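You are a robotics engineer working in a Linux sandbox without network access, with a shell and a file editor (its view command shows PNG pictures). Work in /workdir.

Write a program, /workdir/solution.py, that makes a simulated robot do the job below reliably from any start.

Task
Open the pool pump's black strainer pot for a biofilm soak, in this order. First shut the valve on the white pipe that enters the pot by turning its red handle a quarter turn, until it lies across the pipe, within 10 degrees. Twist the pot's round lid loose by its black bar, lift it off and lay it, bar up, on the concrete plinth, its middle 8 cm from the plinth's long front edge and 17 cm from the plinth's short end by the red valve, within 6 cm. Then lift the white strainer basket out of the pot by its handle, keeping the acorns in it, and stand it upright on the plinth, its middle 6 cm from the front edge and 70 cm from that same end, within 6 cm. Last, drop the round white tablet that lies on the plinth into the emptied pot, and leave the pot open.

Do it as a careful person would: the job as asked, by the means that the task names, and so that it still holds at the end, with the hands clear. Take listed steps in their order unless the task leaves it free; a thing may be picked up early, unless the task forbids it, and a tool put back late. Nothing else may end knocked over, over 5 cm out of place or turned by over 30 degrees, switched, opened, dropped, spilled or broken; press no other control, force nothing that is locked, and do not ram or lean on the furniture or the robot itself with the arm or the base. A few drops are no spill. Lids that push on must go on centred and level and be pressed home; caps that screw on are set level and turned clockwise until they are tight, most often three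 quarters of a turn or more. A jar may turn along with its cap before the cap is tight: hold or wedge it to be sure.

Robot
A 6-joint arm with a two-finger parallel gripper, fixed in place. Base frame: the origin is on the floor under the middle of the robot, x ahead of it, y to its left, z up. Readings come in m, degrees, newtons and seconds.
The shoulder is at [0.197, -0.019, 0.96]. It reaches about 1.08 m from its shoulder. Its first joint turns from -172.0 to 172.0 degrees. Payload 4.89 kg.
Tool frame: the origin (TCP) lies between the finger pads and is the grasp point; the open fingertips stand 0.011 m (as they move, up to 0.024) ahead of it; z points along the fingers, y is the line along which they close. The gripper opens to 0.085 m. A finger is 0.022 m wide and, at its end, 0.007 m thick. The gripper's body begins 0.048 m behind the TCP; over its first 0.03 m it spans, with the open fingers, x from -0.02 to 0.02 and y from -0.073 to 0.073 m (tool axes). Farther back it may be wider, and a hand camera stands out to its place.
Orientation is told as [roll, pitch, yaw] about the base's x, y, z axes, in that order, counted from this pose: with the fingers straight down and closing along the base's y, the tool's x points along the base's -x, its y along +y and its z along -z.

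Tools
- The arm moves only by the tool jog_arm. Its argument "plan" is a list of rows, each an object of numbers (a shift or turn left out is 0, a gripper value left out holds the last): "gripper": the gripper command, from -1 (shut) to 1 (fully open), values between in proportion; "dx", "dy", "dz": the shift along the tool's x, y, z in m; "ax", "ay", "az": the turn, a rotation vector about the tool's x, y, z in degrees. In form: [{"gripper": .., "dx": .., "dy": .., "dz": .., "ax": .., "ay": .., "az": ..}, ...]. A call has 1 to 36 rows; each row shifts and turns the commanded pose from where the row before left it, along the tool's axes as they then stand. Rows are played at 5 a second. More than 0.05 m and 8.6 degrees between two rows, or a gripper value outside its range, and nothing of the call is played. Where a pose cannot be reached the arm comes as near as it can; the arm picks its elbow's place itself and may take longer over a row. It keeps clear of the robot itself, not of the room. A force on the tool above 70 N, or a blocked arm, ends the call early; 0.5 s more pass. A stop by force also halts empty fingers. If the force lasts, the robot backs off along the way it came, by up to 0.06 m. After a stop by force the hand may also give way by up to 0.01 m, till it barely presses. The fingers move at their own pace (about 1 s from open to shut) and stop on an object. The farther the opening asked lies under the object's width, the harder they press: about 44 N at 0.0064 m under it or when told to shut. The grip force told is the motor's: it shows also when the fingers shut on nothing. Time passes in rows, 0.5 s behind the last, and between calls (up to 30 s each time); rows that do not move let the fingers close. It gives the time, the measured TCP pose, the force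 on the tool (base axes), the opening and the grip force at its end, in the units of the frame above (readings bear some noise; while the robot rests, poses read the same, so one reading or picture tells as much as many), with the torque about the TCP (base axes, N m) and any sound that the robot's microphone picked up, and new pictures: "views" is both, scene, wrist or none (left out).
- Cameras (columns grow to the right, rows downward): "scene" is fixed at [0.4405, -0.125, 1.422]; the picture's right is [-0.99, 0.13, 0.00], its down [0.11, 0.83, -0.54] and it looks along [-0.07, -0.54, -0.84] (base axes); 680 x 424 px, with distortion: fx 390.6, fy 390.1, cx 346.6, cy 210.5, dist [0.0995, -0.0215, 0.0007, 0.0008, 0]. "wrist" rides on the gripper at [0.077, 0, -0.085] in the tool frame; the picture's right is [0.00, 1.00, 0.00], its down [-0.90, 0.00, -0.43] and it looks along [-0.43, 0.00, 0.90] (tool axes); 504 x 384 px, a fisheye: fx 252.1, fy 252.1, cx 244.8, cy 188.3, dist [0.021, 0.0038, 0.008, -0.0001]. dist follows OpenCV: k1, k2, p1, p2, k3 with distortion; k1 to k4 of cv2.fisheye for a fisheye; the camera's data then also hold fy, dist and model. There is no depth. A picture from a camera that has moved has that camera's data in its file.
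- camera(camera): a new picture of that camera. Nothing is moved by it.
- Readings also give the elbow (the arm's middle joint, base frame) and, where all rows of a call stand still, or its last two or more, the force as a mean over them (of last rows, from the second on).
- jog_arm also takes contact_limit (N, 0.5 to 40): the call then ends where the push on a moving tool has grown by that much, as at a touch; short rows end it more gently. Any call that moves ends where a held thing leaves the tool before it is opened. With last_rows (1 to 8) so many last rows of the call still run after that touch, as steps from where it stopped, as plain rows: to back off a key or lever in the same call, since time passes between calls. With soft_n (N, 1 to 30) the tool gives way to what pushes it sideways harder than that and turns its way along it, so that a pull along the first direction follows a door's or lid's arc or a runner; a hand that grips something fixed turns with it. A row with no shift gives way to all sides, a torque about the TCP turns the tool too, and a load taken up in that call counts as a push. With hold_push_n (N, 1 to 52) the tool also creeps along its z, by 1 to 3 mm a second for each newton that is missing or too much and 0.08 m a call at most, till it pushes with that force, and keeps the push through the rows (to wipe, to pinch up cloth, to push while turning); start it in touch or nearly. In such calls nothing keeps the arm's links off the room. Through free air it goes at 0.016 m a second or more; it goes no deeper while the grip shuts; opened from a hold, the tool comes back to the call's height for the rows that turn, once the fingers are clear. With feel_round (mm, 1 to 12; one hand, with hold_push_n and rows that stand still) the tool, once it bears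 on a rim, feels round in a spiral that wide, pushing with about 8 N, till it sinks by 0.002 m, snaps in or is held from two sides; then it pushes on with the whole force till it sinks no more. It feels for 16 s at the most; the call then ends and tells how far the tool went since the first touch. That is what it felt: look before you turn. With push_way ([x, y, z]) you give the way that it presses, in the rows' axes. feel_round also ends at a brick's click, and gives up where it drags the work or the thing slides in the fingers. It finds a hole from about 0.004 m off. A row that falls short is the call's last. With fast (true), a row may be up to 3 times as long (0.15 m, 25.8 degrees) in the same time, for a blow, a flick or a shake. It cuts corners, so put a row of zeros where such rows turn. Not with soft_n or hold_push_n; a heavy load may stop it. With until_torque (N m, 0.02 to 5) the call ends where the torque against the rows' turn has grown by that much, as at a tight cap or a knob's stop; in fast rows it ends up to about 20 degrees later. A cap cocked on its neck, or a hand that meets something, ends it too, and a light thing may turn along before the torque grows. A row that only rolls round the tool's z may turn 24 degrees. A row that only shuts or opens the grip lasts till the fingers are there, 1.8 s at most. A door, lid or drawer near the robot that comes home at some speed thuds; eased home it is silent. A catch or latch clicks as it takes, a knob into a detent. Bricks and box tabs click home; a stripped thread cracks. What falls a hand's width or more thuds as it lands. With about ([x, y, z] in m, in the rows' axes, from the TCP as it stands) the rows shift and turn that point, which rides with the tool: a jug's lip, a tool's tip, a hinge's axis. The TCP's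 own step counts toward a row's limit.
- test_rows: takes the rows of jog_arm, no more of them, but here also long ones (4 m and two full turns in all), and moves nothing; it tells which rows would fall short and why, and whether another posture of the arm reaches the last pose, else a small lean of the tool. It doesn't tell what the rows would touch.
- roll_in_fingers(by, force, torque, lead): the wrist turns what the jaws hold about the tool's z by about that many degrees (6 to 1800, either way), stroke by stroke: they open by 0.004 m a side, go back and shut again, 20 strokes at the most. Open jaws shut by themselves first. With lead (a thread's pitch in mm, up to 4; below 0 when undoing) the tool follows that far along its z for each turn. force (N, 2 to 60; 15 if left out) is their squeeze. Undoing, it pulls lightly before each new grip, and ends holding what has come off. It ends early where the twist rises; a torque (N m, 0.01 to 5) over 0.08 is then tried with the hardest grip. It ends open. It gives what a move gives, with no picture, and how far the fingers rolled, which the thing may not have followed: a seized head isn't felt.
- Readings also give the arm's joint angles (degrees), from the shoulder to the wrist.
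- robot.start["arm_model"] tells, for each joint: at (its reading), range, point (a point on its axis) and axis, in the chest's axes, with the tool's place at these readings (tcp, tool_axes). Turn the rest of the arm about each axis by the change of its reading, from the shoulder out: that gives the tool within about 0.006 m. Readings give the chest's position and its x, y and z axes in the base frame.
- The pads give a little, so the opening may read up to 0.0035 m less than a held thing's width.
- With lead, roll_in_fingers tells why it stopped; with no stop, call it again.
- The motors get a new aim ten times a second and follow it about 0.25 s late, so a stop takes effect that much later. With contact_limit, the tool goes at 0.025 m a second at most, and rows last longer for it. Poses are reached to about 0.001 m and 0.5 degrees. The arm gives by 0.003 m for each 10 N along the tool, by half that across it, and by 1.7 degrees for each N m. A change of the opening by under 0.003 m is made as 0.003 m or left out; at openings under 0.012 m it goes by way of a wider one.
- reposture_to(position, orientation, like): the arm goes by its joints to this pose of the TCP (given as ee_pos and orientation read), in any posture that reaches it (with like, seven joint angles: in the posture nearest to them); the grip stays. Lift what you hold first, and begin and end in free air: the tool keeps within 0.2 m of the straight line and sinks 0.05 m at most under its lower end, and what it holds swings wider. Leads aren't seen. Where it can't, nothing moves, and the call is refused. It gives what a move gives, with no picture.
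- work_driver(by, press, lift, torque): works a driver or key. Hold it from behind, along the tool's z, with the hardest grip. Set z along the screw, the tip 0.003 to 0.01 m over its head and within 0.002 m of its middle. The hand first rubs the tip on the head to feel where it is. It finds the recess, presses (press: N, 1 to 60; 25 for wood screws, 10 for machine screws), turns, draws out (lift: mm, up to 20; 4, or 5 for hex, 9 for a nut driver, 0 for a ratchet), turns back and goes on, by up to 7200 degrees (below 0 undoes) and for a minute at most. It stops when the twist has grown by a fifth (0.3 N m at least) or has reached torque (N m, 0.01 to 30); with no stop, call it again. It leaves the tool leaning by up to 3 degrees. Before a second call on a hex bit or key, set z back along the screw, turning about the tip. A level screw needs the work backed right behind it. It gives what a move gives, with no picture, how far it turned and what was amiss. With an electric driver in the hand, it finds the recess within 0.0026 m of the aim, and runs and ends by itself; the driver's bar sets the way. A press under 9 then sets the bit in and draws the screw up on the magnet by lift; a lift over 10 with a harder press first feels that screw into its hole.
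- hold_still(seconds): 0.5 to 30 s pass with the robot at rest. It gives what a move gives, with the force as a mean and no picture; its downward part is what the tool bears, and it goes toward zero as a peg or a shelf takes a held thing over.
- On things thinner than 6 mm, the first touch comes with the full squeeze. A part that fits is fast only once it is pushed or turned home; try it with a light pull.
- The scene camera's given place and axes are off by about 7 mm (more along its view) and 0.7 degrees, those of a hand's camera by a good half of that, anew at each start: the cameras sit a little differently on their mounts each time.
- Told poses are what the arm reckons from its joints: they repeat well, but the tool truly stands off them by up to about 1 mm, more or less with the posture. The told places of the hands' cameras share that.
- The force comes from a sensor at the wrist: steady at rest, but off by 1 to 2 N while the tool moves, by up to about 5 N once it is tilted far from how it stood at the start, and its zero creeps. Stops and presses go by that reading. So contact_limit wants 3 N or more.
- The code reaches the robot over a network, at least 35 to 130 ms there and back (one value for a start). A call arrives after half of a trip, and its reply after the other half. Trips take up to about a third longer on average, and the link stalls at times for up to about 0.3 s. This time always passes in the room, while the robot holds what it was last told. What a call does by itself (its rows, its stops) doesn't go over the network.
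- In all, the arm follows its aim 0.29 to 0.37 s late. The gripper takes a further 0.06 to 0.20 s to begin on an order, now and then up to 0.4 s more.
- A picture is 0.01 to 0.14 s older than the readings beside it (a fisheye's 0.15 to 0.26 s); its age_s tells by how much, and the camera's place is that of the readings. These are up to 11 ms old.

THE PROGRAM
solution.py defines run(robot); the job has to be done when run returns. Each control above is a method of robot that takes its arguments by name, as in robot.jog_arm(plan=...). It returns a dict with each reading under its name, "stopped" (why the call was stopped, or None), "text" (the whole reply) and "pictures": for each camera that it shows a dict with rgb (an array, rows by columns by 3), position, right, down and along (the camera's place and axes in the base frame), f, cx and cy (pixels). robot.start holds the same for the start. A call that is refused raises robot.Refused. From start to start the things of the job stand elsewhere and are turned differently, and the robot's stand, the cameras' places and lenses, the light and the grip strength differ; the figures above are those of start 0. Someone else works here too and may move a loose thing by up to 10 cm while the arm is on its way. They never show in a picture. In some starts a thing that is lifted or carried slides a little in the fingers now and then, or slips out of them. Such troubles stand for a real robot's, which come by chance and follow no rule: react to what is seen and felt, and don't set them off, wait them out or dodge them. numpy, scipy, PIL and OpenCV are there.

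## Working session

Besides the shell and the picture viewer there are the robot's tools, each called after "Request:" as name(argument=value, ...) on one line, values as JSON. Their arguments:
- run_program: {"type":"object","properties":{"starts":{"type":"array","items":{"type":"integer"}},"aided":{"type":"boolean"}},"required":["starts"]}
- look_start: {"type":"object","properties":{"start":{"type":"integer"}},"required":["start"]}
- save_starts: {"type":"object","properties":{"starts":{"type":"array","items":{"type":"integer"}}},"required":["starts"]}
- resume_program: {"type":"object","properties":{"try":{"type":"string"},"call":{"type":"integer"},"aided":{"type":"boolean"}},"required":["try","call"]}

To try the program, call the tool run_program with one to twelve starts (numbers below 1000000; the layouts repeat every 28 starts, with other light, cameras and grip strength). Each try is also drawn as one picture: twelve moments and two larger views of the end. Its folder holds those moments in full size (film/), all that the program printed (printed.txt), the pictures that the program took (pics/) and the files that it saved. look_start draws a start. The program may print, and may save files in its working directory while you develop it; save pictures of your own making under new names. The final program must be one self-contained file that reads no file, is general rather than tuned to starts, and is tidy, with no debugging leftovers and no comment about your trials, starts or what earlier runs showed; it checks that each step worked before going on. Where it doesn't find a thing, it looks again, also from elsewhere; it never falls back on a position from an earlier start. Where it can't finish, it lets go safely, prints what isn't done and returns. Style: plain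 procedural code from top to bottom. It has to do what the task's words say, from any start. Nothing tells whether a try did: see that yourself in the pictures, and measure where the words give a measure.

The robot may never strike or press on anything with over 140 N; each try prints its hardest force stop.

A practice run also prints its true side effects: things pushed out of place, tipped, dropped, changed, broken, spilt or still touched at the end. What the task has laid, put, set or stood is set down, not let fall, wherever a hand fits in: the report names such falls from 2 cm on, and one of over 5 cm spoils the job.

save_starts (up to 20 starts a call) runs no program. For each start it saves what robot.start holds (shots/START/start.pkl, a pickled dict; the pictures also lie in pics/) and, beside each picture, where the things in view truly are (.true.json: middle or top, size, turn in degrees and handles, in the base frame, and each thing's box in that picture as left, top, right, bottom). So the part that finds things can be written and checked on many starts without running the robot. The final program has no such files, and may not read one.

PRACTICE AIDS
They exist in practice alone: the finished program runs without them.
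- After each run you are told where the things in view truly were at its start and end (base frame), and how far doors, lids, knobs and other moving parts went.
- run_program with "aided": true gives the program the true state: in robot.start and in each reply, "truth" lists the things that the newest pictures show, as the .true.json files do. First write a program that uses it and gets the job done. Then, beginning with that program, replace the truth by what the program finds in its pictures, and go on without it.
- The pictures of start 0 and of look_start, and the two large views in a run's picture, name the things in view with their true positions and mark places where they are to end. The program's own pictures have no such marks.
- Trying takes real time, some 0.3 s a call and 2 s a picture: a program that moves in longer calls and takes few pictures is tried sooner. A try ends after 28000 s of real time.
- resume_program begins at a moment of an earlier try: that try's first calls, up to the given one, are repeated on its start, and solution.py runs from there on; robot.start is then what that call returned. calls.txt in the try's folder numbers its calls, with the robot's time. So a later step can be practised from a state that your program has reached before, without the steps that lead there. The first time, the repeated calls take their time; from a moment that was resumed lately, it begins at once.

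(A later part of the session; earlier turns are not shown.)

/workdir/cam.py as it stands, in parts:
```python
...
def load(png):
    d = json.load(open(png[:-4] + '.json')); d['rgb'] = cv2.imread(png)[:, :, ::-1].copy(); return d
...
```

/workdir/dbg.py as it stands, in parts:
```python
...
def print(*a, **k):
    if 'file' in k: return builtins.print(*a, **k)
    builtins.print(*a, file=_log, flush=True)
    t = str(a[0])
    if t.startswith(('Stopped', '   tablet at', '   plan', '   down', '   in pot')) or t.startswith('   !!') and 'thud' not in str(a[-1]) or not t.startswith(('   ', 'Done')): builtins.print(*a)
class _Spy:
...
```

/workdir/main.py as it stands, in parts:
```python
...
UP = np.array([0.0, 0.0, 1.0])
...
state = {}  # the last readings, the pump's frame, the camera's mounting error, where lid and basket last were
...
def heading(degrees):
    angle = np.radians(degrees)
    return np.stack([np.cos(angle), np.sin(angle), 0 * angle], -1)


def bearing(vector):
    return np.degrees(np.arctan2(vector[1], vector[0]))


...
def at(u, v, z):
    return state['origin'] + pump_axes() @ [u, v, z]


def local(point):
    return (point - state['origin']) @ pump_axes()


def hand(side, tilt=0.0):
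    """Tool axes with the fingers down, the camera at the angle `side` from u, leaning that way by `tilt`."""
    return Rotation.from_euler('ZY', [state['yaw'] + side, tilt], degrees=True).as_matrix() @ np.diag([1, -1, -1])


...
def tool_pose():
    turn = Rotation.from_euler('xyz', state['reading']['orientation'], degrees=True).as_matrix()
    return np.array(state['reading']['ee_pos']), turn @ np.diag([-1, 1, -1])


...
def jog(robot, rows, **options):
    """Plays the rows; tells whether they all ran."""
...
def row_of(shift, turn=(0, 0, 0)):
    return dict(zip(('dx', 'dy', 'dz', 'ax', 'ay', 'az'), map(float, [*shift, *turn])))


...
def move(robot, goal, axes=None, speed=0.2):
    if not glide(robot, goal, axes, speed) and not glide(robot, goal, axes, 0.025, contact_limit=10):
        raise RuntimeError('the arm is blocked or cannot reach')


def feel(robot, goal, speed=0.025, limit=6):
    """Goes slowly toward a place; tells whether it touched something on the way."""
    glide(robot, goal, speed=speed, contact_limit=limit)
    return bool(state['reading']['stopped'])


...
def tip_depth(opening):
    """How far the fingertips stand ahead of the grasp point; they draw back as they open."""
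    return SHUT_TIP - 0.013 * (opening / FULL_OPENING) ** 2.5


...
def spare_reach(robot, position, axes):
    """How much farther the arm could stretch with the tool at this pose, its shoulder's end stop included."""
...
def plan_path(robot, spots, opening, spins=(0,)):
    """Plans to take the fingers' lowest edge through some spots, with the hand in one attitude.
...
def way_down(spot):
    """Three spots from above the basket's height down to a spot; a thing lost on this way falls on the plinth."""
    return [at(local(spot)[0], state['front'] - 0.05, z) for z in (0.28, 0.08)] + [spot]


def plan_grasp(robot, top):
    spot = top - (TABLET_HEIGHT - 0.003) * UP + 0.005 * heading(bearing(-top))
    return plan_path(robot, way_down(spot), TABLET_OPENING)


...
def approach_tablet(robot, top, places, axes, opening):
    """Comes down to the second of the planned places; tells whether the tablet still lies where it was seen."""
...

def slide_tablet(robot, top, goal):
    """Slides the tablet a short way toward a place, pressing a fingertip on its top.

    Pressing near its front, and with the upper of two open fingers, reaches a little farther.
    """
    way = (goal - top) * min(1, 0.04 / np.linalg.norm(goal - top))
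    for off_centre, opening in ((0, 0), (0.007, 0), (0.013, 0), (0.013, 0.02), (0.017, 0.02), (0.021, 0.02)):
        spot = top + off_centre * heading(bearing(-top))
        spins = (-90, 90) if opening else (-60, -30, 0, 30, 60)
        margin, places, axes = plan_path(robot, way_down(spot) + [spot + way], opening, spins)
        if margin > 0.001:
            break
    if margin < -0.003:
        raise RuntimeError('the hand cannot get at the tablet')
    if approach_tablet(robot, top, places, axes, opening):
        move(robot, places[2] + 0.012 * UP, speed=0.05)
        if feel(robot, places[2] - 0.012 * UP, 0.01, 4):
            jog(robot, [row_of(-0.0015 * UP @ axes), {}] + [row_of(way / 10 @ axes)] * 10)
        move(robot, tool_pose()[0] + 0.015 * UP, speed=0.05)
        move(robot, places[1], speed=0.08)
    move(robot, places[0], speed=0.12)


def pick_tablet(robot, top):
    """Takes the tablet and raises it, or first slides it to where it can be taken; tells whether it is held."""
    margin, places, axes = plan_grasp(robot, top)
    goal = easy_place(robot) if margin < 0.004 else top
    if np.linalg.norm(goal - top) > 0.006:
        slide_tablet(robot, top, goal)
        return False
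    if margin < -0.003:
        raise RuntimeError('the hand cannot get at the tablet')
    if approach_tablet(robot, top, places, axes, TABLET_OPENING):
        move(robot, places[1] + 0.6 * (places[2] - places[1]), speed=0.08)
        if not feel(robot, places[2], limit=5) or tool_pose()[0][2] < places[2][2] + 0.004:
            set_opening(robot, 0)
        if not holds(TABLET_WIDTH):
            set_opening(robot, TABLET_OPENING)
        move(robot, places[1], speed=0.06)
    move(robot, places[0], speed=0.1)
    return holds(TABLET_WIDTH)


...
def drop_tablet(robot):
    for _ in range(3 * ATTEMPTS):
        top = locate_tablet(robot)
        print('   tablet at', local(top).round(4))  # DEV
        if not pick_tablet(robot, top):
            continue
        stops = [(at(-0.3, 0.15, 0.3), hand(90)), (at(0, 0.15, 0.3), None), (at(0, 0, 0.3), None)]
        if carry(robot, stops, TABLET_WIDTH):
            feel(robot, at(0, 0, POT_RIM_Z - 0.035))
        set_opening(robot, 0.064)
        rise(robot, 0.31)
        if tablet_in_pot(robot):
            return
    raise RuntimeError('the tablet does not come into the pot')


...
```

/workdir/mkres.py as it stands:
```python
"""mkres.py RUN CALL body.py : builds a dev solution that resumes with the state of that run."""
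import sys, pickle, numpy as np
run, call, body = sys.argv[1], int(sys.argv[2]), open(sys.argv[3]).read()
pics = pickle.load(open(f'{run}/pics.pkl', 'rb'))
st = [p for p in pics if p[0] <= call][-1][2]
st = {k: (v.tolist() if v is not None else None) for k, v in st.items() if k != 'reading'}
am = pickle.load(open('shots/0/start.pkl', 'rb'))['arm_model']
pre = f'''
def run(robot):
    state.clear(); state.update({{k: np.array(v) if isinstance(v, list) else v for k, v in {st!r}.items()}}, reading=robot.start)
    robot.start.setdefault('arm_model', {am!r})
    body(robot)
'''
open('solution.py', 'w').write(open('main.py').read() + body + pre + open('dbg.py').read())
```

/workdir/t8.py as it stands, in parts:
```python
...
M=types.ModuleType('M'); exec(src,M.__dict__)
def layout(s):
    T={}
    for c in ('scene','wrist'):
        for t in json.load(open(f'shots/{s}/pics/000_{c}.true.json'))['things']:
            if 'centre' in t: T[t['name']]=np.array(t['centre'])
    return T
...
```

```bash
cd /workdir; cp main.py main_021.py; python - <<'E'
s=open('main.py').read()
a=s[s.index('def slide_tablet('):s.index('def pick_tablet(')]
b='''def plan_slide(robot, top, way):
    """Plans to press a fingertip on the tablet's top and draw it along; gives (margin, places, axes, opening).

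    Pressing off its middle, and with the upper of two open fingers, reaches a little farther.
    """
    ahead, near = heading(bearing(way)), heading(bearing(-top))
    presses = [(0, 0), (0.012 * ahead, 0), (0.007 * near, 0), (0.013 * near, 0),
               (0.013 * near, 0.02), (0.017 * near, 0.02), (0.021 * near, 0.02)]
    plans = []
    for shift, opening in presses:
        spins = (-90, 90) if opening else (-60, -30, 0, 30, 60)
        plans.append((*plan_path(robot, way_down(top + shift) + [top + shift + way], opening, spins), opening))
        if plans[-1][0] > 0.001:
            break
    return max(plans, key=lambda plan: plan[0])


def slide_tablet(robot, top, goal):
    """Slides the tablet a short way toward a place."""
    way = (goal - top) * min(1, 0.04 / np.linalg.norm(goal - top))
    margin, places, axes, opening = plan_slide(robot, top, way)
    if margin < -0.003:
        raise RuntimeError('the hand cannot get at the tablet')
    if approach_tablet(robot, top, places, axes, opening):
        move(robot, places[2] + 0.012 * UP, speed=0.05)
        if feel(robot, places[2] - 0.012 * UP, 0.01, 4):
            jog(robot, [row_of(-0.0015 * UP @ axes), {}] + [row_of(way / 10 @ axes)] * 10)
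        move(robot, tool_pose()[0] + 0.015 * UP, speed=0.05)
        move(robot, places[1], speed=0.08)
    move(robot, places[0], speed=0.12)


'''
open('main.py','w').write(s.replace(a,b))
E
cat > t9.py <<'E'
"""margin of the first move at a displaced tablet, over all layouts"""
from t8 import *
def sim(job):
    s,seed=job
    T=layout(s); R=types.SimpleNamespace(start=pickle.load(open(f'shots/{s}/start.pkl','rb')))
    M.state.update(origin=np.r_[T['strainer lid'][:2],0.42],yaw=45.,front=0.2,end=0.43,basket=(-0.24,0.159))
    t0=M.local(T['pool tablet']); t0[2]=0.02; rng=np.random.default_rng(seed+1000*s)
    while True:
        p=t0+rng.uniform(0.055,0.095)*M.heading(rng.uniform(0,360))
        if p[1]>0.16 or p[1]<0.097 or np.hypot(p[0]+0.24,p[1]-0.158)<0.1 or np.hypot(p[0]+0.62,p[1]-0.1)<0.085: continue
        break
    top=M.at(*p); g=M.plan_grasp(R,top)[0]
    if g>=0.004: return s,p[:2].round(3),g,None
    goal=M.at(-0.41,0.165,0.02); way=(goal-top)*min(1,0.04/np.linalg.norm(goal-top))
    return s,p[:2].round(3),g,M.plan_slide(R,top,way)[0]
if __name__=='__main__':
    with mp.Pool() as P: out=P.map(sim,[(s,k) for s in range(28) for k in range(int(sys.argv[1]))],1)
    pickle.dump(out,open('t9.pkl','wb'))
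    print(len(out),'direct',np.mean([o[3] is None for o in out]))
    bad=[o for o in out if o[3] is not None and o[3]<0.001]
    print('bad',len(bad)/len(out),collections.Counter(o[0] for o in bad))
    for o in sorted(bad,key=lambda o:o[3]): print(o[0],o[1],round(o[3]*1e3,1),end=' | ')
E
export OMP_NUM_THREADS=1 OPENBLAS_NUM_THREADS=1; time timeout 570 python t9.py 25; python - <<'E'
import json
for t in json.load(open('/workdir/shots/1/pics/000_scene.true.json'))['things']: print({k:v for k,v in t.items() if k!='box'})
E
```

```text
700 direct 0.5171428571428571
bad 0.055714285714285716 Counter({0: 11, 24: 8, 27: 8, 4: 5, 2: 3, 14: 2, 18: 2})
0 [-0.534  0.111] -39.1 | 0 [-0.523  0.105] -35.3 | 0 [-0.54   0.141] -26.0 | 0 [-0.525  0.124] -25.6 | 0 [-0.503  0.101] -23.3 | 4 [-0.503  0.11 ] -18.5 | 27 [-0.451  0.113] -14.4 | 0 [-0.526  0.145] -14.1 | 24 [-0.486  0.097] -12.3 | 0 [-0.481  0.1  ] -9.8 | 24 [-0.482  0.1  ] -9.5 | 2 [-0.532  0.113] -9.4 | 0 [-0.516  0.143] -9.2 | 27 [-0.459  0.128] -8.0 | 0 [-0.479  0.102] -7.3 | 27 [-0.429  0.103] -6.4 | 2 [-0.539  0.126] -6.4 | 24 [-0.504  0.125] -6.0 | 24 [-0.511  0.134] -5.1 | 0 [-0.507  0.139] -4.8 | 4 [-0.497  0.127] -4.7 | 4 [-0.483  0.111] -4.7 | 27 [-0.45   0.126] -3.7 | 27 [-0.456  0.133] -3.6 | 24 [-0.512  0.138] -3.4 | 24 [-0.52   0.147] -3.4 | 24 [-0.473  0.102] -2.7 | 24 [-0.492  0.119] -2.4 | 18 [-0.535  0.116] -2.2 | 2 [-0.528  0.122] -1.7 | 4 [-0.485  0.118] -1.6 | 18 [-0.533  0.116] -1.2 | 4 [-0.468  0.1  ] -1.0 | 0 [-0.508  0.148] -0.7 | 27 [-0.438  0.122] -0.4 | 14 [-0.524  0.107] -0.2 | 27 [-0.334  0.12 ] 0.7 | 27 [-0.335  0.123] 0.7 | 14 [-0.522  0.107] 0.9 | {'name': 'suction valve', 'centre': [0.61, -0.549, 0.648], 'handles': [[0.642, -0.518, 0.651]], 'moves': 'turns', 'axis': [0.0, 0.0, 1.0], 'pivot':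 [0.601, -0.559, 0.624], 'now': 0.0, 'shut_open': [-90.0, 0.0]}
{'name': 'strainer lid', 'centre': [0.453, -0.707, 0.673], 'size': [0.19, 0.19, 0.052], 'yaw': 45.0, 'tilt': 0, 'foot_top_z': [0.647, 0.699], 'handles': [[0.453, -0.707, 0.687]]}
{'name': 'pump plinth', 'centre': [0.146, -1.136, 0.21], 'size': [1.9, 0.573, 0.42], 'yaw': 45.0, 'tilt': 0, 'foot_top_z': [0.0, 0.42]}
{'name': 'strainer basket', 'centre': [0.453, -0.707, 0.549], 'size': [0.146, 0.138, 0.198], 'yaw': 45.0, 'tilt': 0, 'foot_top_z': [0.45, 0.648], 'handles': [[0.453, -0.707, 0.642]]}
{'name': 'pump plinth', 'top': [0.131, -0.838, 0.42], 'size': [0.24, 0.09], 'yaw': 45.0}
{'name': 'pool tablet', 'centre': [0.064, -0.868, 0.43], 'size': [0.05, 0.049, 0.02], 'yaw': 66.0, 'tilt': 0, 'foot_top_z': [0.42, 0.44]}
real	5m6.627s
user	9m42.353s
sys	0m0.543s
```

```bash
cd /workdir; cat > t10.py <<'E'
from t8 import *
from scipy.spatial.transform import Rotation
R=types.SimpleNamespace(start=pickle.load(open('shots/0/start.pkl','rb')))
print(R.start['arm_model']['range'])
M.state.update(origin=np.array([0.417,-0.743,0.42]),yaw=45.,front=0.2,end=0.43,basket=(-0.24,0.159))
top=M.at(-0.514,0.150,0.02); near=M.heading(M.bearing(-top))
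for op in (0.02,0.024,0.03,0.04,0.05,0.06):
  for off in (0.021,):
    best=[]
    for side in range(30,75,2):
      for tilt in range(20,50,1):
        for spin in (-90,-80,-70,-60,-45):
            axes=M.hand(side,tilt)@Rotation.from_euler('z',spin,degrees=True).as_matrix()
            edge=np.array([-0.011,op/2]); loc=np.array([*edge*np.sign(axes[2,:2].round(3)),M.tip_depth(op)])
            place=top+off*near-axes@loc
            low=min((place+axes@[x,y,M.tip_depth(op)])[2] for x in (-.011,.011) for y in (-op/2-.007,op/2+.007))-0.42
            if low>0.002: best.append((round(M.spare_reach(R,place,axes)*1e3,1),side,tilt,spin,round(low*1e3,1)))
    print(op,off,max(best) if best else None)
E
python t10.py
```

```text
[[-170.0, 170.0], [-95.0, 112.0], [0.0, 0.0], [2.0, 164.0], [-66.0, 273.0], [-170.0, 170.0], [-175.0, 175.0]]
0.02 0.021 (np.float64(-2.3), 50, 37, -80, np.float64(4.0))
0.024 0.021 (np.float64(-1.7), 50, 36, -80, np.float64(2.1))
0.03 0.021 (np.float64(-2.7), 54, 34, -60, np.float64(2.1))
0.04 0.021 (np.float64(-4.1), 56, 32, -45, np.float64(2.4))
0.05 0.021 (np.float64(-8.8), 58, 26, -45, np.float64(2.3))
0.06 0.021 (np.float64(-13.4), 62, 22, -45, np.float64(2.3))
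```

```bash
cd /workdir; python - <<'E'
s=open('main.py').read()
a="(0.013 * near, 0.02), (0.017 * near, 0.02), (0.021 * near, 0.02)]"
assert s.count(a)==1
s=s.replace(a,"(0.013 * near, 0.02), (0.017 * near, 0.02), (0.021 * near, 0.02), (0.023 * near, 0.022)]")
open('main.py','w').write(s)
d=open('dbg.py').read()
d=d.replace("'   tablet at', '   plan', ","'   tablet at', ")
open('dbg.py','w').write(d)
E
cat b2.py; python mkres.py runs/021_start56 86 b2.py; grep -v "plan 0" runs/021_start50/calls_log.txt | tail -22 | cut -c1-200
```

```text
def body(robot):
    global ATTEMPTS
    ATTEMPTS = 2
    try: drop_tablet(robot)
    except RuntimeError as e: print(e)
   tablet 0.89 [-0.387  0.102  0.02 ]
   tablet at [-0.3867  0.1022  0.02  ]
78 149.9 rop_tablet>pick_tablet>approach_tablet>set_opening 1 [-0.3802  0.1906  0.3099] [0.1, 0.0, -45.1] F [0.2, 0.4, -0.3] T [-0.04, 0.02, -0.02] gap 0.0685 0.0 el 64.0 -52.7  
79 152.2 drop_tablet>pick_tablet>approach_tablet>move>glide 8 [-0.3854  0.1532  0.2992] [-0.1, -50.0, -25.2] F [0.0, 1.0, -0.5] T [-0.1, 0.03, -0.06] gap 0.0685 0.1 el 72.3 -80.5  
80 154.8 drop_tablet>pick_tablet>approach_tablet>move>glide 9 [-0.3862  0.1527  0.0993] [-0.1, -50.1, -25.2] F [-0.4, 0.1, 0.4] T [0.03, 0.09, 0.05] gap 0.0685 0.1 el 57.0 -80.5  
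81 155.7 drop_tablet>pick_tablet>approach_tablet>look 1 [-0.3861  0.1527  0.0991] [-0.1, -50.0, -25.2] F [-0.2, 0.0, 0.3] T [0.04, 0.11, 0.06] gap 0.0685 0.1 el 57.1 -80.4  
      truth [(' valve', [0.208, -0.014, 0.227], -87.9, None), ('er lid', [0.241, 0.133, 0.025], 135.0, 0), ('basket', [-0.244, 0.158, 0.098], 135.0, 0), ('tablet', [-0.389, 0.1, 0.009], -140.0, 0)]
   tablet 0.9 [-0.385  0.101  0.02 ]
   shift [ 0.0015 -0.0009  0.    ]
82 157.2 drop_tablet>pick_tablet>move>glide 4 [-0.3861  0.1285  0.0528] [-0.1, -50.0, -25.1] F [-0.6, 0.9, 0.2] T [-0.05, 0.04, -0.03] gap 0.0685 0.0 el 45.6 -78.1  
83 159.3 drop_tablet>pick_tablet>feel>glide 8 [-0.3862  0.1175  0.033 ] [0.0, -50.0, -25.3] F [-0.3, 0.9, -0.9] T [-0.11, -0.03, -0.05] gap 0.0685 0.1 el 39.2 -76.9  stopped in row 8: the force on the
84 160.3 drop_tablet>pick_tablet>set_opening 1 [-0.3855  0.1171  0.0333] [-0.1, -50.0, -25.2] F [0.2, 0.2, -0.6] T [-0.04, 0.03, 0.01] gap 0.0685 0.1 el 39.4 -76.8  
85 162.4 drop_tablet>pick_tablet>move>glide 7 [-0.3861  0.1537  0.099 ] [-0.1, -50.0, -25.2] F [0.3, 0.4, -0.3] T [-0.04, 0.07, -0.02] gap 0.0688 0.1 el 57.2 -80.5  
86 165.3 drop_tablet>pick_tablet>move>glide 11 [-0.3852  0.1539  0.2996] [-0.1, -50.0, -25.2] F [-0.3, 0.4, -1.1] T [-0.09, -0.06, 0.0] gap 0.0688 0.1 el 72.6 -80.5  
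87 167.7 locate_tablet>over_pump>travel>move>glide 8 [-0.3805  0.1901  0.3113] [0.0, -0.1, -44.9] F [-0.4, 0.4, -0.5] T [-0.07, -0.07, -0.02] gap 0.0688 0.0 el 64.0 -52.9  
88 168.6 drop_tablet>locate_tablet>look 1 [-0.3806  0.1897  0.3111] [0.0, -0.1, -44.8] F [-0.2, 0.4, -0.2] T [-0.08, -0.03, -0.02] gap 0.0688 0.2 el 64.0 -52.9  
      truth [(' valve', [0.208, -0.014, 0.227], -87.9, None), ('er lid', [0.241, 0.133, 0.025], 135.0, 0), ('basket', [-0.244, 0.158, 0.098], 135.0, 0), ('tablet', [-0.329, 0.096, 0.009], -141.0, 0)]
   tablet 0.9 [-0.328  0.099  0.02 ]
   tablet at [-0.328   0.0979  0.02  ]
Stopped, as the hand cannot get at the tablet. Not done: dropping the tablet in, the last check
89 174.0 let_go>set_opening 1 [-0.3806  0.1897  0.3111] [0.0, -0.1, -44.8] F [-0.2, 0.3, -0.3] T [-0.07, -0.04, -0.03] gap 0.0851 0.1 el 64.0 -52.9  
90 179.5 let_go>feel>glide 24 [-0.3797  0.1898  0.4302] [0.0, -0.1, -44.8] F [-0.3, -0.1, -0.5] T [0.0, -0.05, -0.02] gap 0.0851 0.0 el 60.7 -52.9  
```

Request:
resume_program(try="021_start56", call=86, aided=true)

```text
start 56: the program ran to its end; ended at 320 s after 67 calls; force stops 0; side effects: none; picture: runs/022_start56/film.png
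truly, at the start (base frame, m): suction valve middle [0.575, -0.585, 0.648], turned to 0.0 degrees (shut -90.0, open 0.0); strainer lid middle [0.417, -0.743, 0.673], turned 45.0 degrees; pump plinth middle [0.11, -1.171, 0.21], turned 45.0 degrees; strainer basket middle [0.417, -0.743, 0.549], turned 45.0 degrees; pump plinth top [0.095, -0.873, 0.42], turned 45.0 degrees; pool tablet middle [-0.004, -0.955, 0.43], turned -59.0 degrees
truly, at the end (base frame, m): suction valve middle [0.575, -0.603, 0.648], turned to -87.7 degrees (shut -90.0, open 0.0); strainer lid middle [0.493, -0.478, 0.446], turned 135.0 degrees; pump plinth middle [0.11, -1.171, 0.21], turned 45.0 degrees; strainer basket middle [0.133, -0.8, 0.519], turned 135.0 degrees; pump plinth top [0.095, -0.873, 0.42], turned 45.0 degrees; pool tablet middle [-0.045, -1.003, 0.43], turned -86.0 degrees; feeder cap middle [-0.092, -1.11, 0.707], turned 45.0 degrees; feed valve middle [-0.143, -1.06, 0.526], turned to 0.0 degrees (shut 0.0, open 90.0); acorn middle [0.1, -0.812, 0.432], turned -145.0 degrees; acorn middle [0.127, -0.835, 0.432], turned -85.0 degrees; acorn middle [0.106, -0.778, 0.432], turned 155.0 degrees; acorn middle [0.156, -0.829, 0.432], turned -25.0 degrees; acorn middle [0.169, -0.794, 0.432], turned 35.0 degrees; acorn middle [0.146, -0.765, 0.432], turned 95.0 degrees
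truly, parts that move: suction valve turns from -90 (shut) to 0 (open) degrees: 0 at the start, -87.7 to 0 on the way, -87.7 at the end; feed valve turns from 0 (shut) to 90 (open) degrees: 0 at the start, 0 to 0 on the way, 0 at the end
   tablet at [-0.5141  0.1503  0.02  ]
   tablet at [-0.5106  0.1421  0.02  ]
   tablet at [-0.5107  0.1423  0.02  ]
   tablet at [-0.5106  0.1417  0.02  ]
   tablet at [-0.5104  0.1421  0.02  ]
   tablet at [-0.5105  0.1421  0.02  ]
the tablet does not come into the pot
```

```bash
cd /workdir; grep -v "plan 0" runs/022_start56/calls_log.txt | head -32 | cut -c1-250; ls runs/022_start56/film
```

```text
1 171.2 locate_tablet>over_pump>travel>move>glide 8 [-0.3802  0.1905  0.3106] [0.0, -0.3, -45.2] F [-0.4, -0.3, -0.5] T [0.04, -0.08, 0.01] gap 0.0 35.5 el 40.9 -56.8  
2 172.1 body>drop_tablet>locate_tablet>look 1 [-0.3804  0.1905  0.3105] [0.0, -0.3, -45.2] F [-0.7, -0.5, -0.4] T [0.07, -0.12, 0.01] gap 0.0 35.4 el 40.9 -56.8  
      truth [(' valve', [0.212, -0.013, 0.228], -87.7, None), ('er lid', [0.242, 0.134, 0.026], 135.0, 0), ('basket', [-0.241, 0.158, 0.099], 135.0, 0), ('tablet', [-0.514, 0.148, 0.01], -58.0, 0)]
   tablet 0.85 [-0.513  0.151  0.02 ]
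   tablet at [-0.5141  0.1503  0.02  ]
3 178.6 ck_tablet>slide_tablet>approach_tablet>set_opening 1 [-0.3804  0.1905  0.3105] [0.0, -0.3, -45.2] F [-0.6, -0.5, -0.1] T [0.07, -0.11, 0.0] gap 0.0221 0.1 el 40.9 -56.9  
4 181.2 ick_tablet>slide_tablet>approach_tablet>move>glide 9 [-0.483   0.1647  0.2928] [-34.9, 0.1, 4.4] F [-0.4, 0.6, -0.7] T [-0.11, -0.02, 0.04] gap 0.0221 0.0 el 47.4 -107.9  
5 183.7 ick_tablet>slide_tablet>approach_tablet>move>glide 9 [-0.4818  0.1649  0.0924] [-34.9, 0.0, 4.4] F [-0.3, 0.2, -0.3] T [-0.03, -0.02, 0.04] gap 0.0221 0.1 el 23.7 -107.9  
6 184.6 blet>pick_tablet>slide_tablet>approach_tablet>look 1 [-0.4817  0.165   0.0922] [-34.9, 0.0, 4.4] F [0.0, 0.3, -0.5] T [-0.04, 0.02, 0.01] gap 0.0221 0.1 el 23.7 -107.9  
      truth [(' valve', [0.212, -0.013, 0.228], -87.7, None), ('er lid', [0.242, 0.134, 0.026], 135.0, 0), ('basket', [-0.241, 0.158, 0.099], 135.0, 0), ('tablet', [-0.514, 0.148, 0.01], -58.0, 0)]
   tablet 0.84 [-0.514  0.15   0.02 ]
   shift [0.0005 0.0004 0.    ]
7 186.5 drop_tablet>pick_tablet>slide_tablet>move>glide 6 [-0.4834  0.1829  0.0448] [-34.9, 0.0, 4.4] F [0.3, 0.6, -0.3] T [-0.07, 0.04, -0.01] gap 0.0221 0.1 el 15.3 -108.9  
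8 189.5 drop_tablet>pick_tablet>slide_tablet>feel>glide 12 [-0.4824  0.1836  0.0319] [-35.1, 0.0, 4.4] F [-0.4, -0.8, 2.5] T [-0.03, -0.04, 0.06] gap 0.0221 0.6 el 9.2 -108.9  stopped in row 10: the force on the tool changed by as much as was asked; 
9 192.7 body>drop_tablet>pick_tablet>slide_tablet 12 [-0.4412  0.1856  0.0284] [-34.9, 0.1, 4.4] F [-2.2, -0.8, 1.0] T [-0.03, -0.12, 0.1] gap 0.0221 0.0 el 31.9 -107.8  
10 193.8 drop_tablet>pick_tablet>slide_tablet>move>glide 2 [-0.4408  0.1854  0.0431] [-34.9, 0.0, 4.4] F [0.1, -0.6, -1.0] T [0.02, 0.02, -0.01] gap 0.0221 0.1 el 35.2 -107.8  
11 195.6 drop_tablet>pick_tablet>slide_tablet>move>glide 5 [-0.4829  0.1652  0.093 ] [-34.9, 0.0, 4.4] F [-0.3, 0.4, -0.3] T [-0.05, -0.02, 0.02] gap 0.0221 0.0 el 23.4 -107.9  
12 198.1 drop_tablet>pick_tablet>slide_tablet>move>glide 9 [-0.4826  0.1654  0.2935] [-34.9, 0.0, 4.4] F [-0.7, 0.2, -1.5] T [-0.13, -0.08, 0.05] gap 0.0221 0.0 el 47.7 -107.9  
13 200.6 locate_tablet>over_pump>travel>move>glide 9 [-0.3808  0.1901  0.3095] [-0.1, 0.0, -44.9] F [-1.0, 0.1, -1.1] T [-0.02, -0.16, 0.01] gap 0.0221 0.1 el 40.4 -57.1  
14 201.6 body>drop_tablet>locate_tablet>look 1 [-0.3809  0.1901  0.3096] [-0.1, 0.0, -44.8] F [-1.1, -0.2, -1.1] T [0.01, -0.17, 0.01] gap 0.0221 0.0 el 40.3 -57.2  
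      truth [(' valve', [0.212, -0.013, 0.228], -87.7, None), ('er lid', [0.242, 0.134, 0.026], 135.0, 0), ('basket', [-0.241, 0.158, 0.099], 135.0, 0), ('tablet', [-0.51, 0.139, 0.01], -86.0, 0)]
   tablet 0.86 [-0.51   0.142  0.02 ]
   tablet at [-0.5106  0.1421  0.02  ]
15 207.3 ck_tablet>slide_tablet>approach_tablet>set_opening 1 [-0.3809  0.1901  0.3096] [-0.1, 0.0, -44.8] F [-1.2, 0.2, -1.2] T [-0.04, -0.18, 0.01] gap 0.0221 0.0 el 40.3 -57.2  
16 209.8 ick_tablet>slide_tablet>approach_tablet>move>glide 9 [-0.4791  0.1659  0.2928] [-34.9, -0.1, 4.3] F [-0.1, 0.6, 0.1] T [-0.03, 0.01, 0.02] gap 0.0221 0.0 el 48.7 -107.7  
17 212.3 ick_tablet>slide_tablet>approach_tablet>move>glide 9 [-0.4784  0.1658  0.0933] [-34.9, -0.2, 4.3] F [0.3, 0.5, 0.1] T [-0.01, 0.06, 0.0] gap 0.0221 0.0 el 25.9 -107.7  
18 213.3 blet>pick_tablet>slide_tablet>approach_tablet>look 1 [-0.4783  0.1659  0.093 ] [-34.9, -0.2, 4.3] F [-0.1, 0.8, 0.6] T [-0.02, 0.0, 0.02] gap 0.0221 0.0 el 26.0 -107.7  
      truth [(' valve', [0.212, -0.013, 0.228], -87.7, None), ('er lid', [0.242, 0.134, 0.026], 135.0, 0), ('basket', [-0.241, 0.158, 0.099], 135.0, 0), ('tablet', [-0.51, 0.139, 0.01], -86.0, 0)]
   tablet 0.83 [-0.511  0.142  0.02 ]
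   shift [0.0002 0.0008 0.    ]
19 215.1 drop_tablet>pick_tablet>slide_tablet>move>glide 5 [-0.4792  0.1742  0.0451] [-34.9, -0.2, 4.3] F [-1.1, -0.5, -0.4] T [0.07, -0.11, 0.11] gap 0.0221 0.1 el 13.3 -108.1  
20 217.2 drop_tablet>pick_tablet>slide_tablet>feel>glide 13 [-0.4787  0.1751  0.0351] [-34.9, -0.2, 4.3] F [-0.2, -0.1, -0.3] T [0.02, -0.01, 0.04] gap 0.0221 0.0 el 8.0 -108.2  
00_0s.png
01_21s.png
02_45s.png
03_63s.png
04_82s.png
05_101s.png
06_128s.png
07_153s.png
08_190s.png
09_225s.png
10_281s.png
11_320s.png
```

```bash
cd /workdir; python - <<'E'
s=open('main.py').read()
a=s[s.index('def plan_slide('):s.index('def pick_tablet(')]
b='''def plan_slide(robot, top, goal):
    """Plans to press a fingertip on the tablet and draw it toward a place; gives (margin, places, axes, opening).

    The upper of two open fingers reaches a little farther; it presses near the edge and draws straight to the robot.
    """
    way, near = (goal - top) * min(1, 0.04 / np.linalg.norm(goal - top)), heading(bearing(-top))
    u, v, z = local(top + 0.02 * near)
    pull = at(u, min(v, state['front'] - 0.023), z) - top
    presses = [(top + shift, way, 0) for shift in (0, 0.012 * heading(bearing(way)), 0.007 * near, 0.013 * near)]
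    presses += [(top + off_centre * near, pull, 0.021) for off_centre in (0.013, 0.017, 0.021, 0.023)]
    plans = []
    for spot, stroke, opening in presses:
        spins = (-90, 90) if opening else (-60, -30, 0, 30, 60)
        plans.append((*plan_path(robot, way_down(spot) + [spot + stroke], opening, spins), opening))
        if plans[-1][0] > 0.001:
            break
    return max(plans, key=lambda plan: plan[0])


def slide_tablet(robot, top, goal):
    margin, places, axes, opening = plan_slide(robot, top, goal)
    if margin < -0.003:
        raise RuntimeError('the hand cannot get at the tablet')
    if approach_tablet(robot, top, places, axes, opening):
        move(robot, places[2] + 0.012 * UP, speed=0.05)
        if feel(robot, places[2] - 0.012 * UP, 0.01, 4):
            jog(robot, [row_of(-0.0015 * UP @ axes), {}] + [row_of((places[3] - places[2]) / 10 @ axes)] * 10)
        move(robot, tool_pose()[0] + 0.015 * UP, speed=0.05)
        move(robot, places[1], speed=0.08)
    move(robot, places[0], speed=0.12)


'''
open('main.py','w').write(s.replace(a,b))
E
python mkres.py runs/021_start56 86 b2.py
```

```text
(no output)
```

Request:
resume_program(try="021_start56", call=86, aided=true)

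```text
start 56: the program ran to its end; ended at 318 s after 66 calls; force stops 0; side effects: none; picture: runs/023_start56/film.png
truly, at the start (base frame, m): suction valve middle [0.575, -0.585, 0.648], turned to 0.0 degrees (shut -90.0, open 0.0); strainer lid middle [0.417, -0.743, 0.673], turned 45.0 degrees; pump plinth middle [0.11, -1.171, 0.21], turned 45.0 degrees; strainer basket middle [0.417, -0.743, 0.549], turned 45.0 degrees; pump plinth top [0.095, -0.873, 0.42], turned 45.0 degrees; pool tablet middle [-0.004, -0.955, 0.43], turned -59.0 degrees
truly, at the end (base frame, m): strainer lid middle [0.493, -0.478, 0.446], turned 135.0 degrees; pump plinth middle [0.11, -1.171, 0.21], turned 45.0 degrees; strainer basket middle [0.133, -0.8, 0.519], turned 135.0 degrees; pump plinth top [0.095, -0.873, 0.42], turned 45.0 degrees; pool tablet middle [0.452, -0.726, 0.46], turned 126.0 degrees; strainer pot top [0.417, -0.743, 0.45], turned 45.0 degrees; acorn middle [0.169, -0.794, 0.432], turned 35.0 degrees; acorn middle [0.156, -0.829, 0.432], turned -25.0 degrees; acorn middle [0.146, -0.765, 0.432], turned 95.0 degrees; acorn middle [0.127, -0.835, 0.432], turned -85.0 degrees
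truly, parts that move: suction valve turns from -90 (shut) to 0 (open) degrees: 0 at the start, -87.7 to 0 on the way, -87.7 at the end; feed valve turns from 0 (shut) to 90 (open) degrees: 0 at the start, 0 to 0 on the way, 0 at the end
   tablet at [-0.5141  0.1503  0.02  ]
   tablet at [-0.5144  0.1503  0.02  ]
   tablet at [-0.5071  0.156   0.02  ]
   tablet at [-0.4938  0.1692  0.02  ]
   tablet at [-0.4554  0.1603  0.02  ]
   in pot 0.0019399999999999999 3.5064676 4.440659
```

```bash
cd /workdir; python mkres.py runs/021_start50 86 b2.py
```

```text
(no output)
```

Request:
resume_program(try="021_start50", call=86, aided=true)

```text
start 50: the program ran to its end; ended at 236 s after 31 calls; force stops 0; side effects: none; picture: runs/024_start50/film.png
truly, at the start (base frame, m): suction valve middle [0.646, -0.514, 0.648], turned to 0.0 degrees (shut -90.0, open 0.0); strainer lid middle [0.488, -0.672, 0.673], turned 45.0 degrees; pump plinth middle [0.181, -1.101, 0.21], turned 45.0 degrees; strainer basket middle [0.488, -0.672, 0.549], turned 45.0 degrees; pump plinth top [0.166, -0.803, 0.42], turned 45.0 degrees; pool tablet middle [0.143, -0.873, 0.43], turned -140.0 degrees
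truly, at the end (base frame, m): suction valve middle [0.646, -0.532, 0.648], turned to -87.9 degrees (shut -90.0, open 0.0); strainer lid middle [0.566, -0.405, 0.446], turned 135.0 degrees; pump plinth middle [0.181, -1.101, 0.21], turned 45.0 degrees; strainer basket middle [0.205, -0.73, 0.519], turned 135.0 degrees; pool tablet middle [0.452, -0.637, 0.46], turned 155.0 degrees; strainer pot top [0.488, -0.672, 0.45], turned 45.0 degrees
truly, parts that move: suction valve turns from -90 (shut) to 0 (open) degrees: 0 at the start, -87.9 to 0 on the way, -87.9 at the end; feed valve turns from 0 (shut) to 90 (open) degrees: 0 at the start, 0 to 0 on the way, 0 at the end
   tablet at [-0.3279  0.0978  0.02  ]
   tablet at [-0.3612  0.1174  0.02  ]
   in pot 0.001656 3.6246743 4.384883
```

```bash
cd /workdir; cat > t11.py <<'E'
from t8 import *
def sim(job):
    s,u,v=job
    T=layout(s); R=types.SimpleNamespace(start=pickle.load(open(f'shots/{s}/start.pkl','rb')))
    M.state.update(origin=np.r_[T['strainer lid'][:2],0.42],yaw=45.,front=0.2,end=0.43,basket=(-0.24,0.159))
    if np.hypot(u+0.24,v-0.159)<0.083: return '      -     '
    p=M.plan_slide(R,M.at(u,v,0.02),M.at(-0.415,0.155,0.02))
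    return f'{p[0]*1e3:6.1f} {"rolled" if p[3] else "      "}'[:12]
if __name__=='__main__':
    us=(-0.345,-0.335,-0.325,-0.315,-0.305,-0.295); vs=(0.097,0.11,0.125,0.14,0.155)
    with mp.Pool() as P:
      for s in (22,10,27):
        out=P.map(sim,[(s,u,v) for v in vs for u in us],1)
        print('layout',s,us)
        for k,v in enumerate(vs): print(v,*out[k*6:k*6+6],sep='|')
E
export OMP_NUM_THREADS=1 OPENBLAS_NUM_THREADS=1; time python t11.py
```

```text
layout 22 (-0.345, -0.335, -0.325, -0.315, -0.305, -0.295)
0.097|  13.3      |   5.7      |   7.8      |  -1.4      | -10.6      |      -     
0.11|  19.0      |   9.1      |   9.8      |   0.5      |      -     |      -     
0.125|  19.9      |  10.0      |  11.4      |      -     |      -     |      -     
0.14|  19.2      |   9.3      |  11.1      |      -     |      -     |      -     
0.155|  20.3      |  10.4      |  12.4      |      -     |      -     |      -     
layout 10 (-0.345, -0.335, -0.325, -0.315, -0.305, -0.295)
0.097|  13.3      |   5.7      |   7.8      |  -1.4      | -10.6      |      -     
0.11|  14.3      |   9.1      |   9.3      |  -0.3      |      -     |      -     
0.125|  17.6      |   8.2      |   9.6      |      -     |      -     |      -     
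0.14|  18.1      |   8.2      |  10.9      |      -     |      -     |      -     
0.155|  19.4      |  10.4      |  12.4      |      -     |      -     |      -     
layout 27 (-0.345, -0.335, -0.325, -0.315, -0.305, -0.295)
0.097|  -3.7 rolle|  -8.9      |  -7.4      | -13.5      | -15.9      |      -     
0.11|  -0.6      |  -5.7      |  -4.3      | -11.2      |      -     |      -     
0.125|   1.8      |  -1.1      |  -1.4      |      -     |      -     |      -     
0.14|   2.6      |   4.6      |  -0.1      |      -     |      -     |      -     
0.155|   4.1      |   1.3      |   1.6      |      -     |      -     |      -     
real	0m44.921s
user	1m26.067s
sys	0m0.076s
```

```bash
cd /workdir; grep -v '# DEV' main.py > solution.py; python -c "import solution"; awk 'length>120' solution.py; grep -c "DEV\|truth" solution.py; cp solution.py final_b.py; sed -n '/^def way_down/,$p' solution.py
```

```text
0
def way_down(spot):
    """Three spots from above the basket's height down to a spot; a thing lost on this way falls on the plinth."""
    return [at(local(spot)[0], state['front'] - 0.05, z) for z in (0.28, 0.08)] + [spot]


def plan_grasp(robot, top):
    spot = top - (TABLET_HEIGHT - 0.003) * UP + 0.005 * heading(bearing(-top))
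    return plan_path(robot, way_down(spot), TABLET_OPENING)


def easy_place(robot):
    """The place beside the basket where the hand best gets at the tablet."""
    tops = [at(state['basket'][0] - beside, state['front'] - inward, TABLET_HEIGHT)
            for inward in (0.045, 0.034, 0.023) for beside in (0.175, 0.19, 0.16)]
    return max(tops, key=lambda top: min(plan_grasp(robot, top)[0], 0.012))


def locate_tablet(robot):
    """Looks along the plinth's front for the tablet."""
    for u, v in ((-0.38, 0.19), (-0.3, 0.22), (-0.05, 0.17), (0.15, 0.15)):
        over_pump(robot, u, v, 0.31, 90)
        top = find_tablet(look(robot), at(u, 0.12, TABLET_HEIGHT), 0.25)
        if top is not None:
            return top
    raise RuntimeError('the tablet is not to be seen')


def approach_tablet(robot, top, places, axes, opening):
    """Comes down to the second of the planned places; tells whether the tablet still lies where it was seen."""
    set_opening(robot, opening)
    move(robot, places[0], axes)
    move(robot, places[1], speed=0.12)
    seen = find_tablet(look(robot), top, 0.04)
    return seen is not None and np.linalg.norm(seen - top) < 0.006


def plan_slide(robot, top, goal):
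    """Plans to press a fingertip on the tablet and draw it toward a place; gives (margin, places, axes, opening).

    The upper of two open fingers reaches a little farther; it presses near the edge and draws straight to the robot.
    """
    way, near = (goal - top) * min(1, 0.04 / np.linalg.norm(goal - top)), heading(bearing(-top))
    u, v, z = local(top + 0.02 * near)
    pull = at(u, min(v, state['front'] - 0.023), z) - top
    presses = [(top + shift, way, 0) for shift in (0, 0.012 * heading(bearing(way)), 0.007 * near, 0.013 * near)]
    presses += [(top + off_centre * near, pull, 0.021) for off_centre in (0.013, 0.017, 0.021, 0.023)]
    plans = []
    for spot, stroke, opening in presses:
        spins = (-90, 90) if opening else (-60, -30, 0, 30, 60)
        plans.append((*plan_path(robot, way_down(spot) + [spot + stroke], opening, spins), opening))
        if plans[-1][0] > 0.001:
            break
    return max(plans, key=lambda plan: plan[0])


def slide_tablet(robot, top, goal):
    margin, places, axes, opening = plan_slide(robot, top, goal)
    if margin < -0.003:
        raise RuntimeError('the hand cannot get at the tablet')
    if approach_tablet(robot, top, places, axes, opening):
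        move(robot, places[2] + 0.012 * UP, speed=0.05)
        if feel(robot, places[2] - 0.012 * UP, 0.01, 4):
            jog(robot, [row_of(-0.0015 * UP @ axes), {}] + [row_of((places[3] - places[2]) / 10 @ axes)] * 10)
        move(robot, tool_pose()[0] + 0.015 * UP, speed=0.05)
        move(robot, places[1], speed=0.08)
    move(robot, places[0], speed=0.12)


def pick_tablet(robot, top):
    """Takes the tablet and raises it, or first slides it to where it can be taken; tells whether it is held."""
    margin, places, axes = plan_grasp(robot, top)
    goal = easy_place(robot) if margin < 0.004 else top
    if np.linalg.norm(goal - top) > 0.006:
        slide_tablet(robot, top, goal)
        return False
    if margin < -0.003:
        raise RuntimeError('the hand cannot get at the tablet')
    if approach_tablet(robot, top, places, axes, TABLET_OPENING):
        move(robot, places[1] + 0.6 * (places[2] - places[1]), speed=0.08)
        if not feel(robot, places[2], limit=5) or tool_pose()[0][2] < places[2][2] + 0.004:
            set_opening(robot, 0)
        if not holds(TABLET_WIDTH):
            set_opening(robot, TABLET_OPENING)
        move(robot, places[1], speed=0.06)
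    move(robot, places[0], speed=0.1)
    return holds(TABLET_WIDTH)


def tablet_in_pot(robot):
    for side in (0, 90):
        over_pump(robot, *(-0.055 * heading(side)[:2]), 0.33, side)
        points = level_grid(at(0, 0, POT_FLOOR_Z + TABLET_HEIGHT), 0.085, 0.002)
        inside = np.linalg.norm(points - points.mean((0, 1)), axis=-1) < 0.085
        shade = cv2.GaussianBlur(whiteness(look(robot), points), (0, 0), 1.0)[inside]
        area = (shade > np.percentile(shade, 70) + 0.25).sum() * 0.002 ** 2
        if area > 0.0004:
            return True
    return False


def drop_tablet(robot):
    for _ in range(3 * ATTEMPTS):
        top = locate_tablet(robot)
        if not pick_tablet(robot, top):
            continue
        stops = [(at(-0.3, 0.15, 0.3), hand(90)), (at(0, 0.15, 0.3), None), (at(0, 0, 0.3), None)]
        if carry(robot, stops, TABLET_WIDTH):
            feel(robot, at(0, 0, POT_RIM_Z - 0.035))
        set_opening(robot, 0.064)
        rise(robot, 0.31)
        if tablet_in_pot(robot):
            return
    raise RuntimeError('the tablet does not come into the pot')


# ---------------------------------------------------------------- the job

def survey(robot):
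    find_pump(robot)
    calibrate(robot)
    measure_plinth(robot)


def check_all(robot):
    """Looks at basket, lid and valve once more, sets right what has moved, and takes the hand clear."""
    stand_basket(robot)
    lay_lid(robot)
    shut_valve(robot)
    rise(robot, 0.45)


def let_go(robot):
    """Lowers what the hand may hold until something bears it, opens the fingers and draws back."""
    reading = state['reading']
    if reading['grasp_force'] > 10 and reading['finger_gap'] > 0.003:
        feel(robot, tool_pose()[0] - local(tool_pose()[0])[2] * UP)
    set_opening(robot, min(reading['finger_gap'] + 0.02, FULL_OPENING))
    position, axes = tool_pose()
    feel(robot, position - 0.06 * axes[:, 2] + 0.06 * UP, limit=10)


def run(robot):
    state.clear()
    state.update(reading=robot.start, yaw=0.0, mount_error=np.zeros(3), lid=(0, 0), basket=(0, 0))
    steps = [('finding the pump', survey), ('shutting the valve', shut_valve), ('laying the lid aside', lay_lid),
             ('standing the basket aside', stand_basket), ('dropping the tablet in', drop_tablet),
             ('the last check', check_all)]
    for number, (name, step) in enumerate(steps):
        try:
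            step(robot)
        except (RuntimeError, np.linalg.LinAlgError, robot.Refused) as trouble:
            print(f'Stopped, as {trouble}. Not done:', ', '.join(name for name, _ in steps[number:]))
            let_go(robot)
            return
        print('Done:', name)
```

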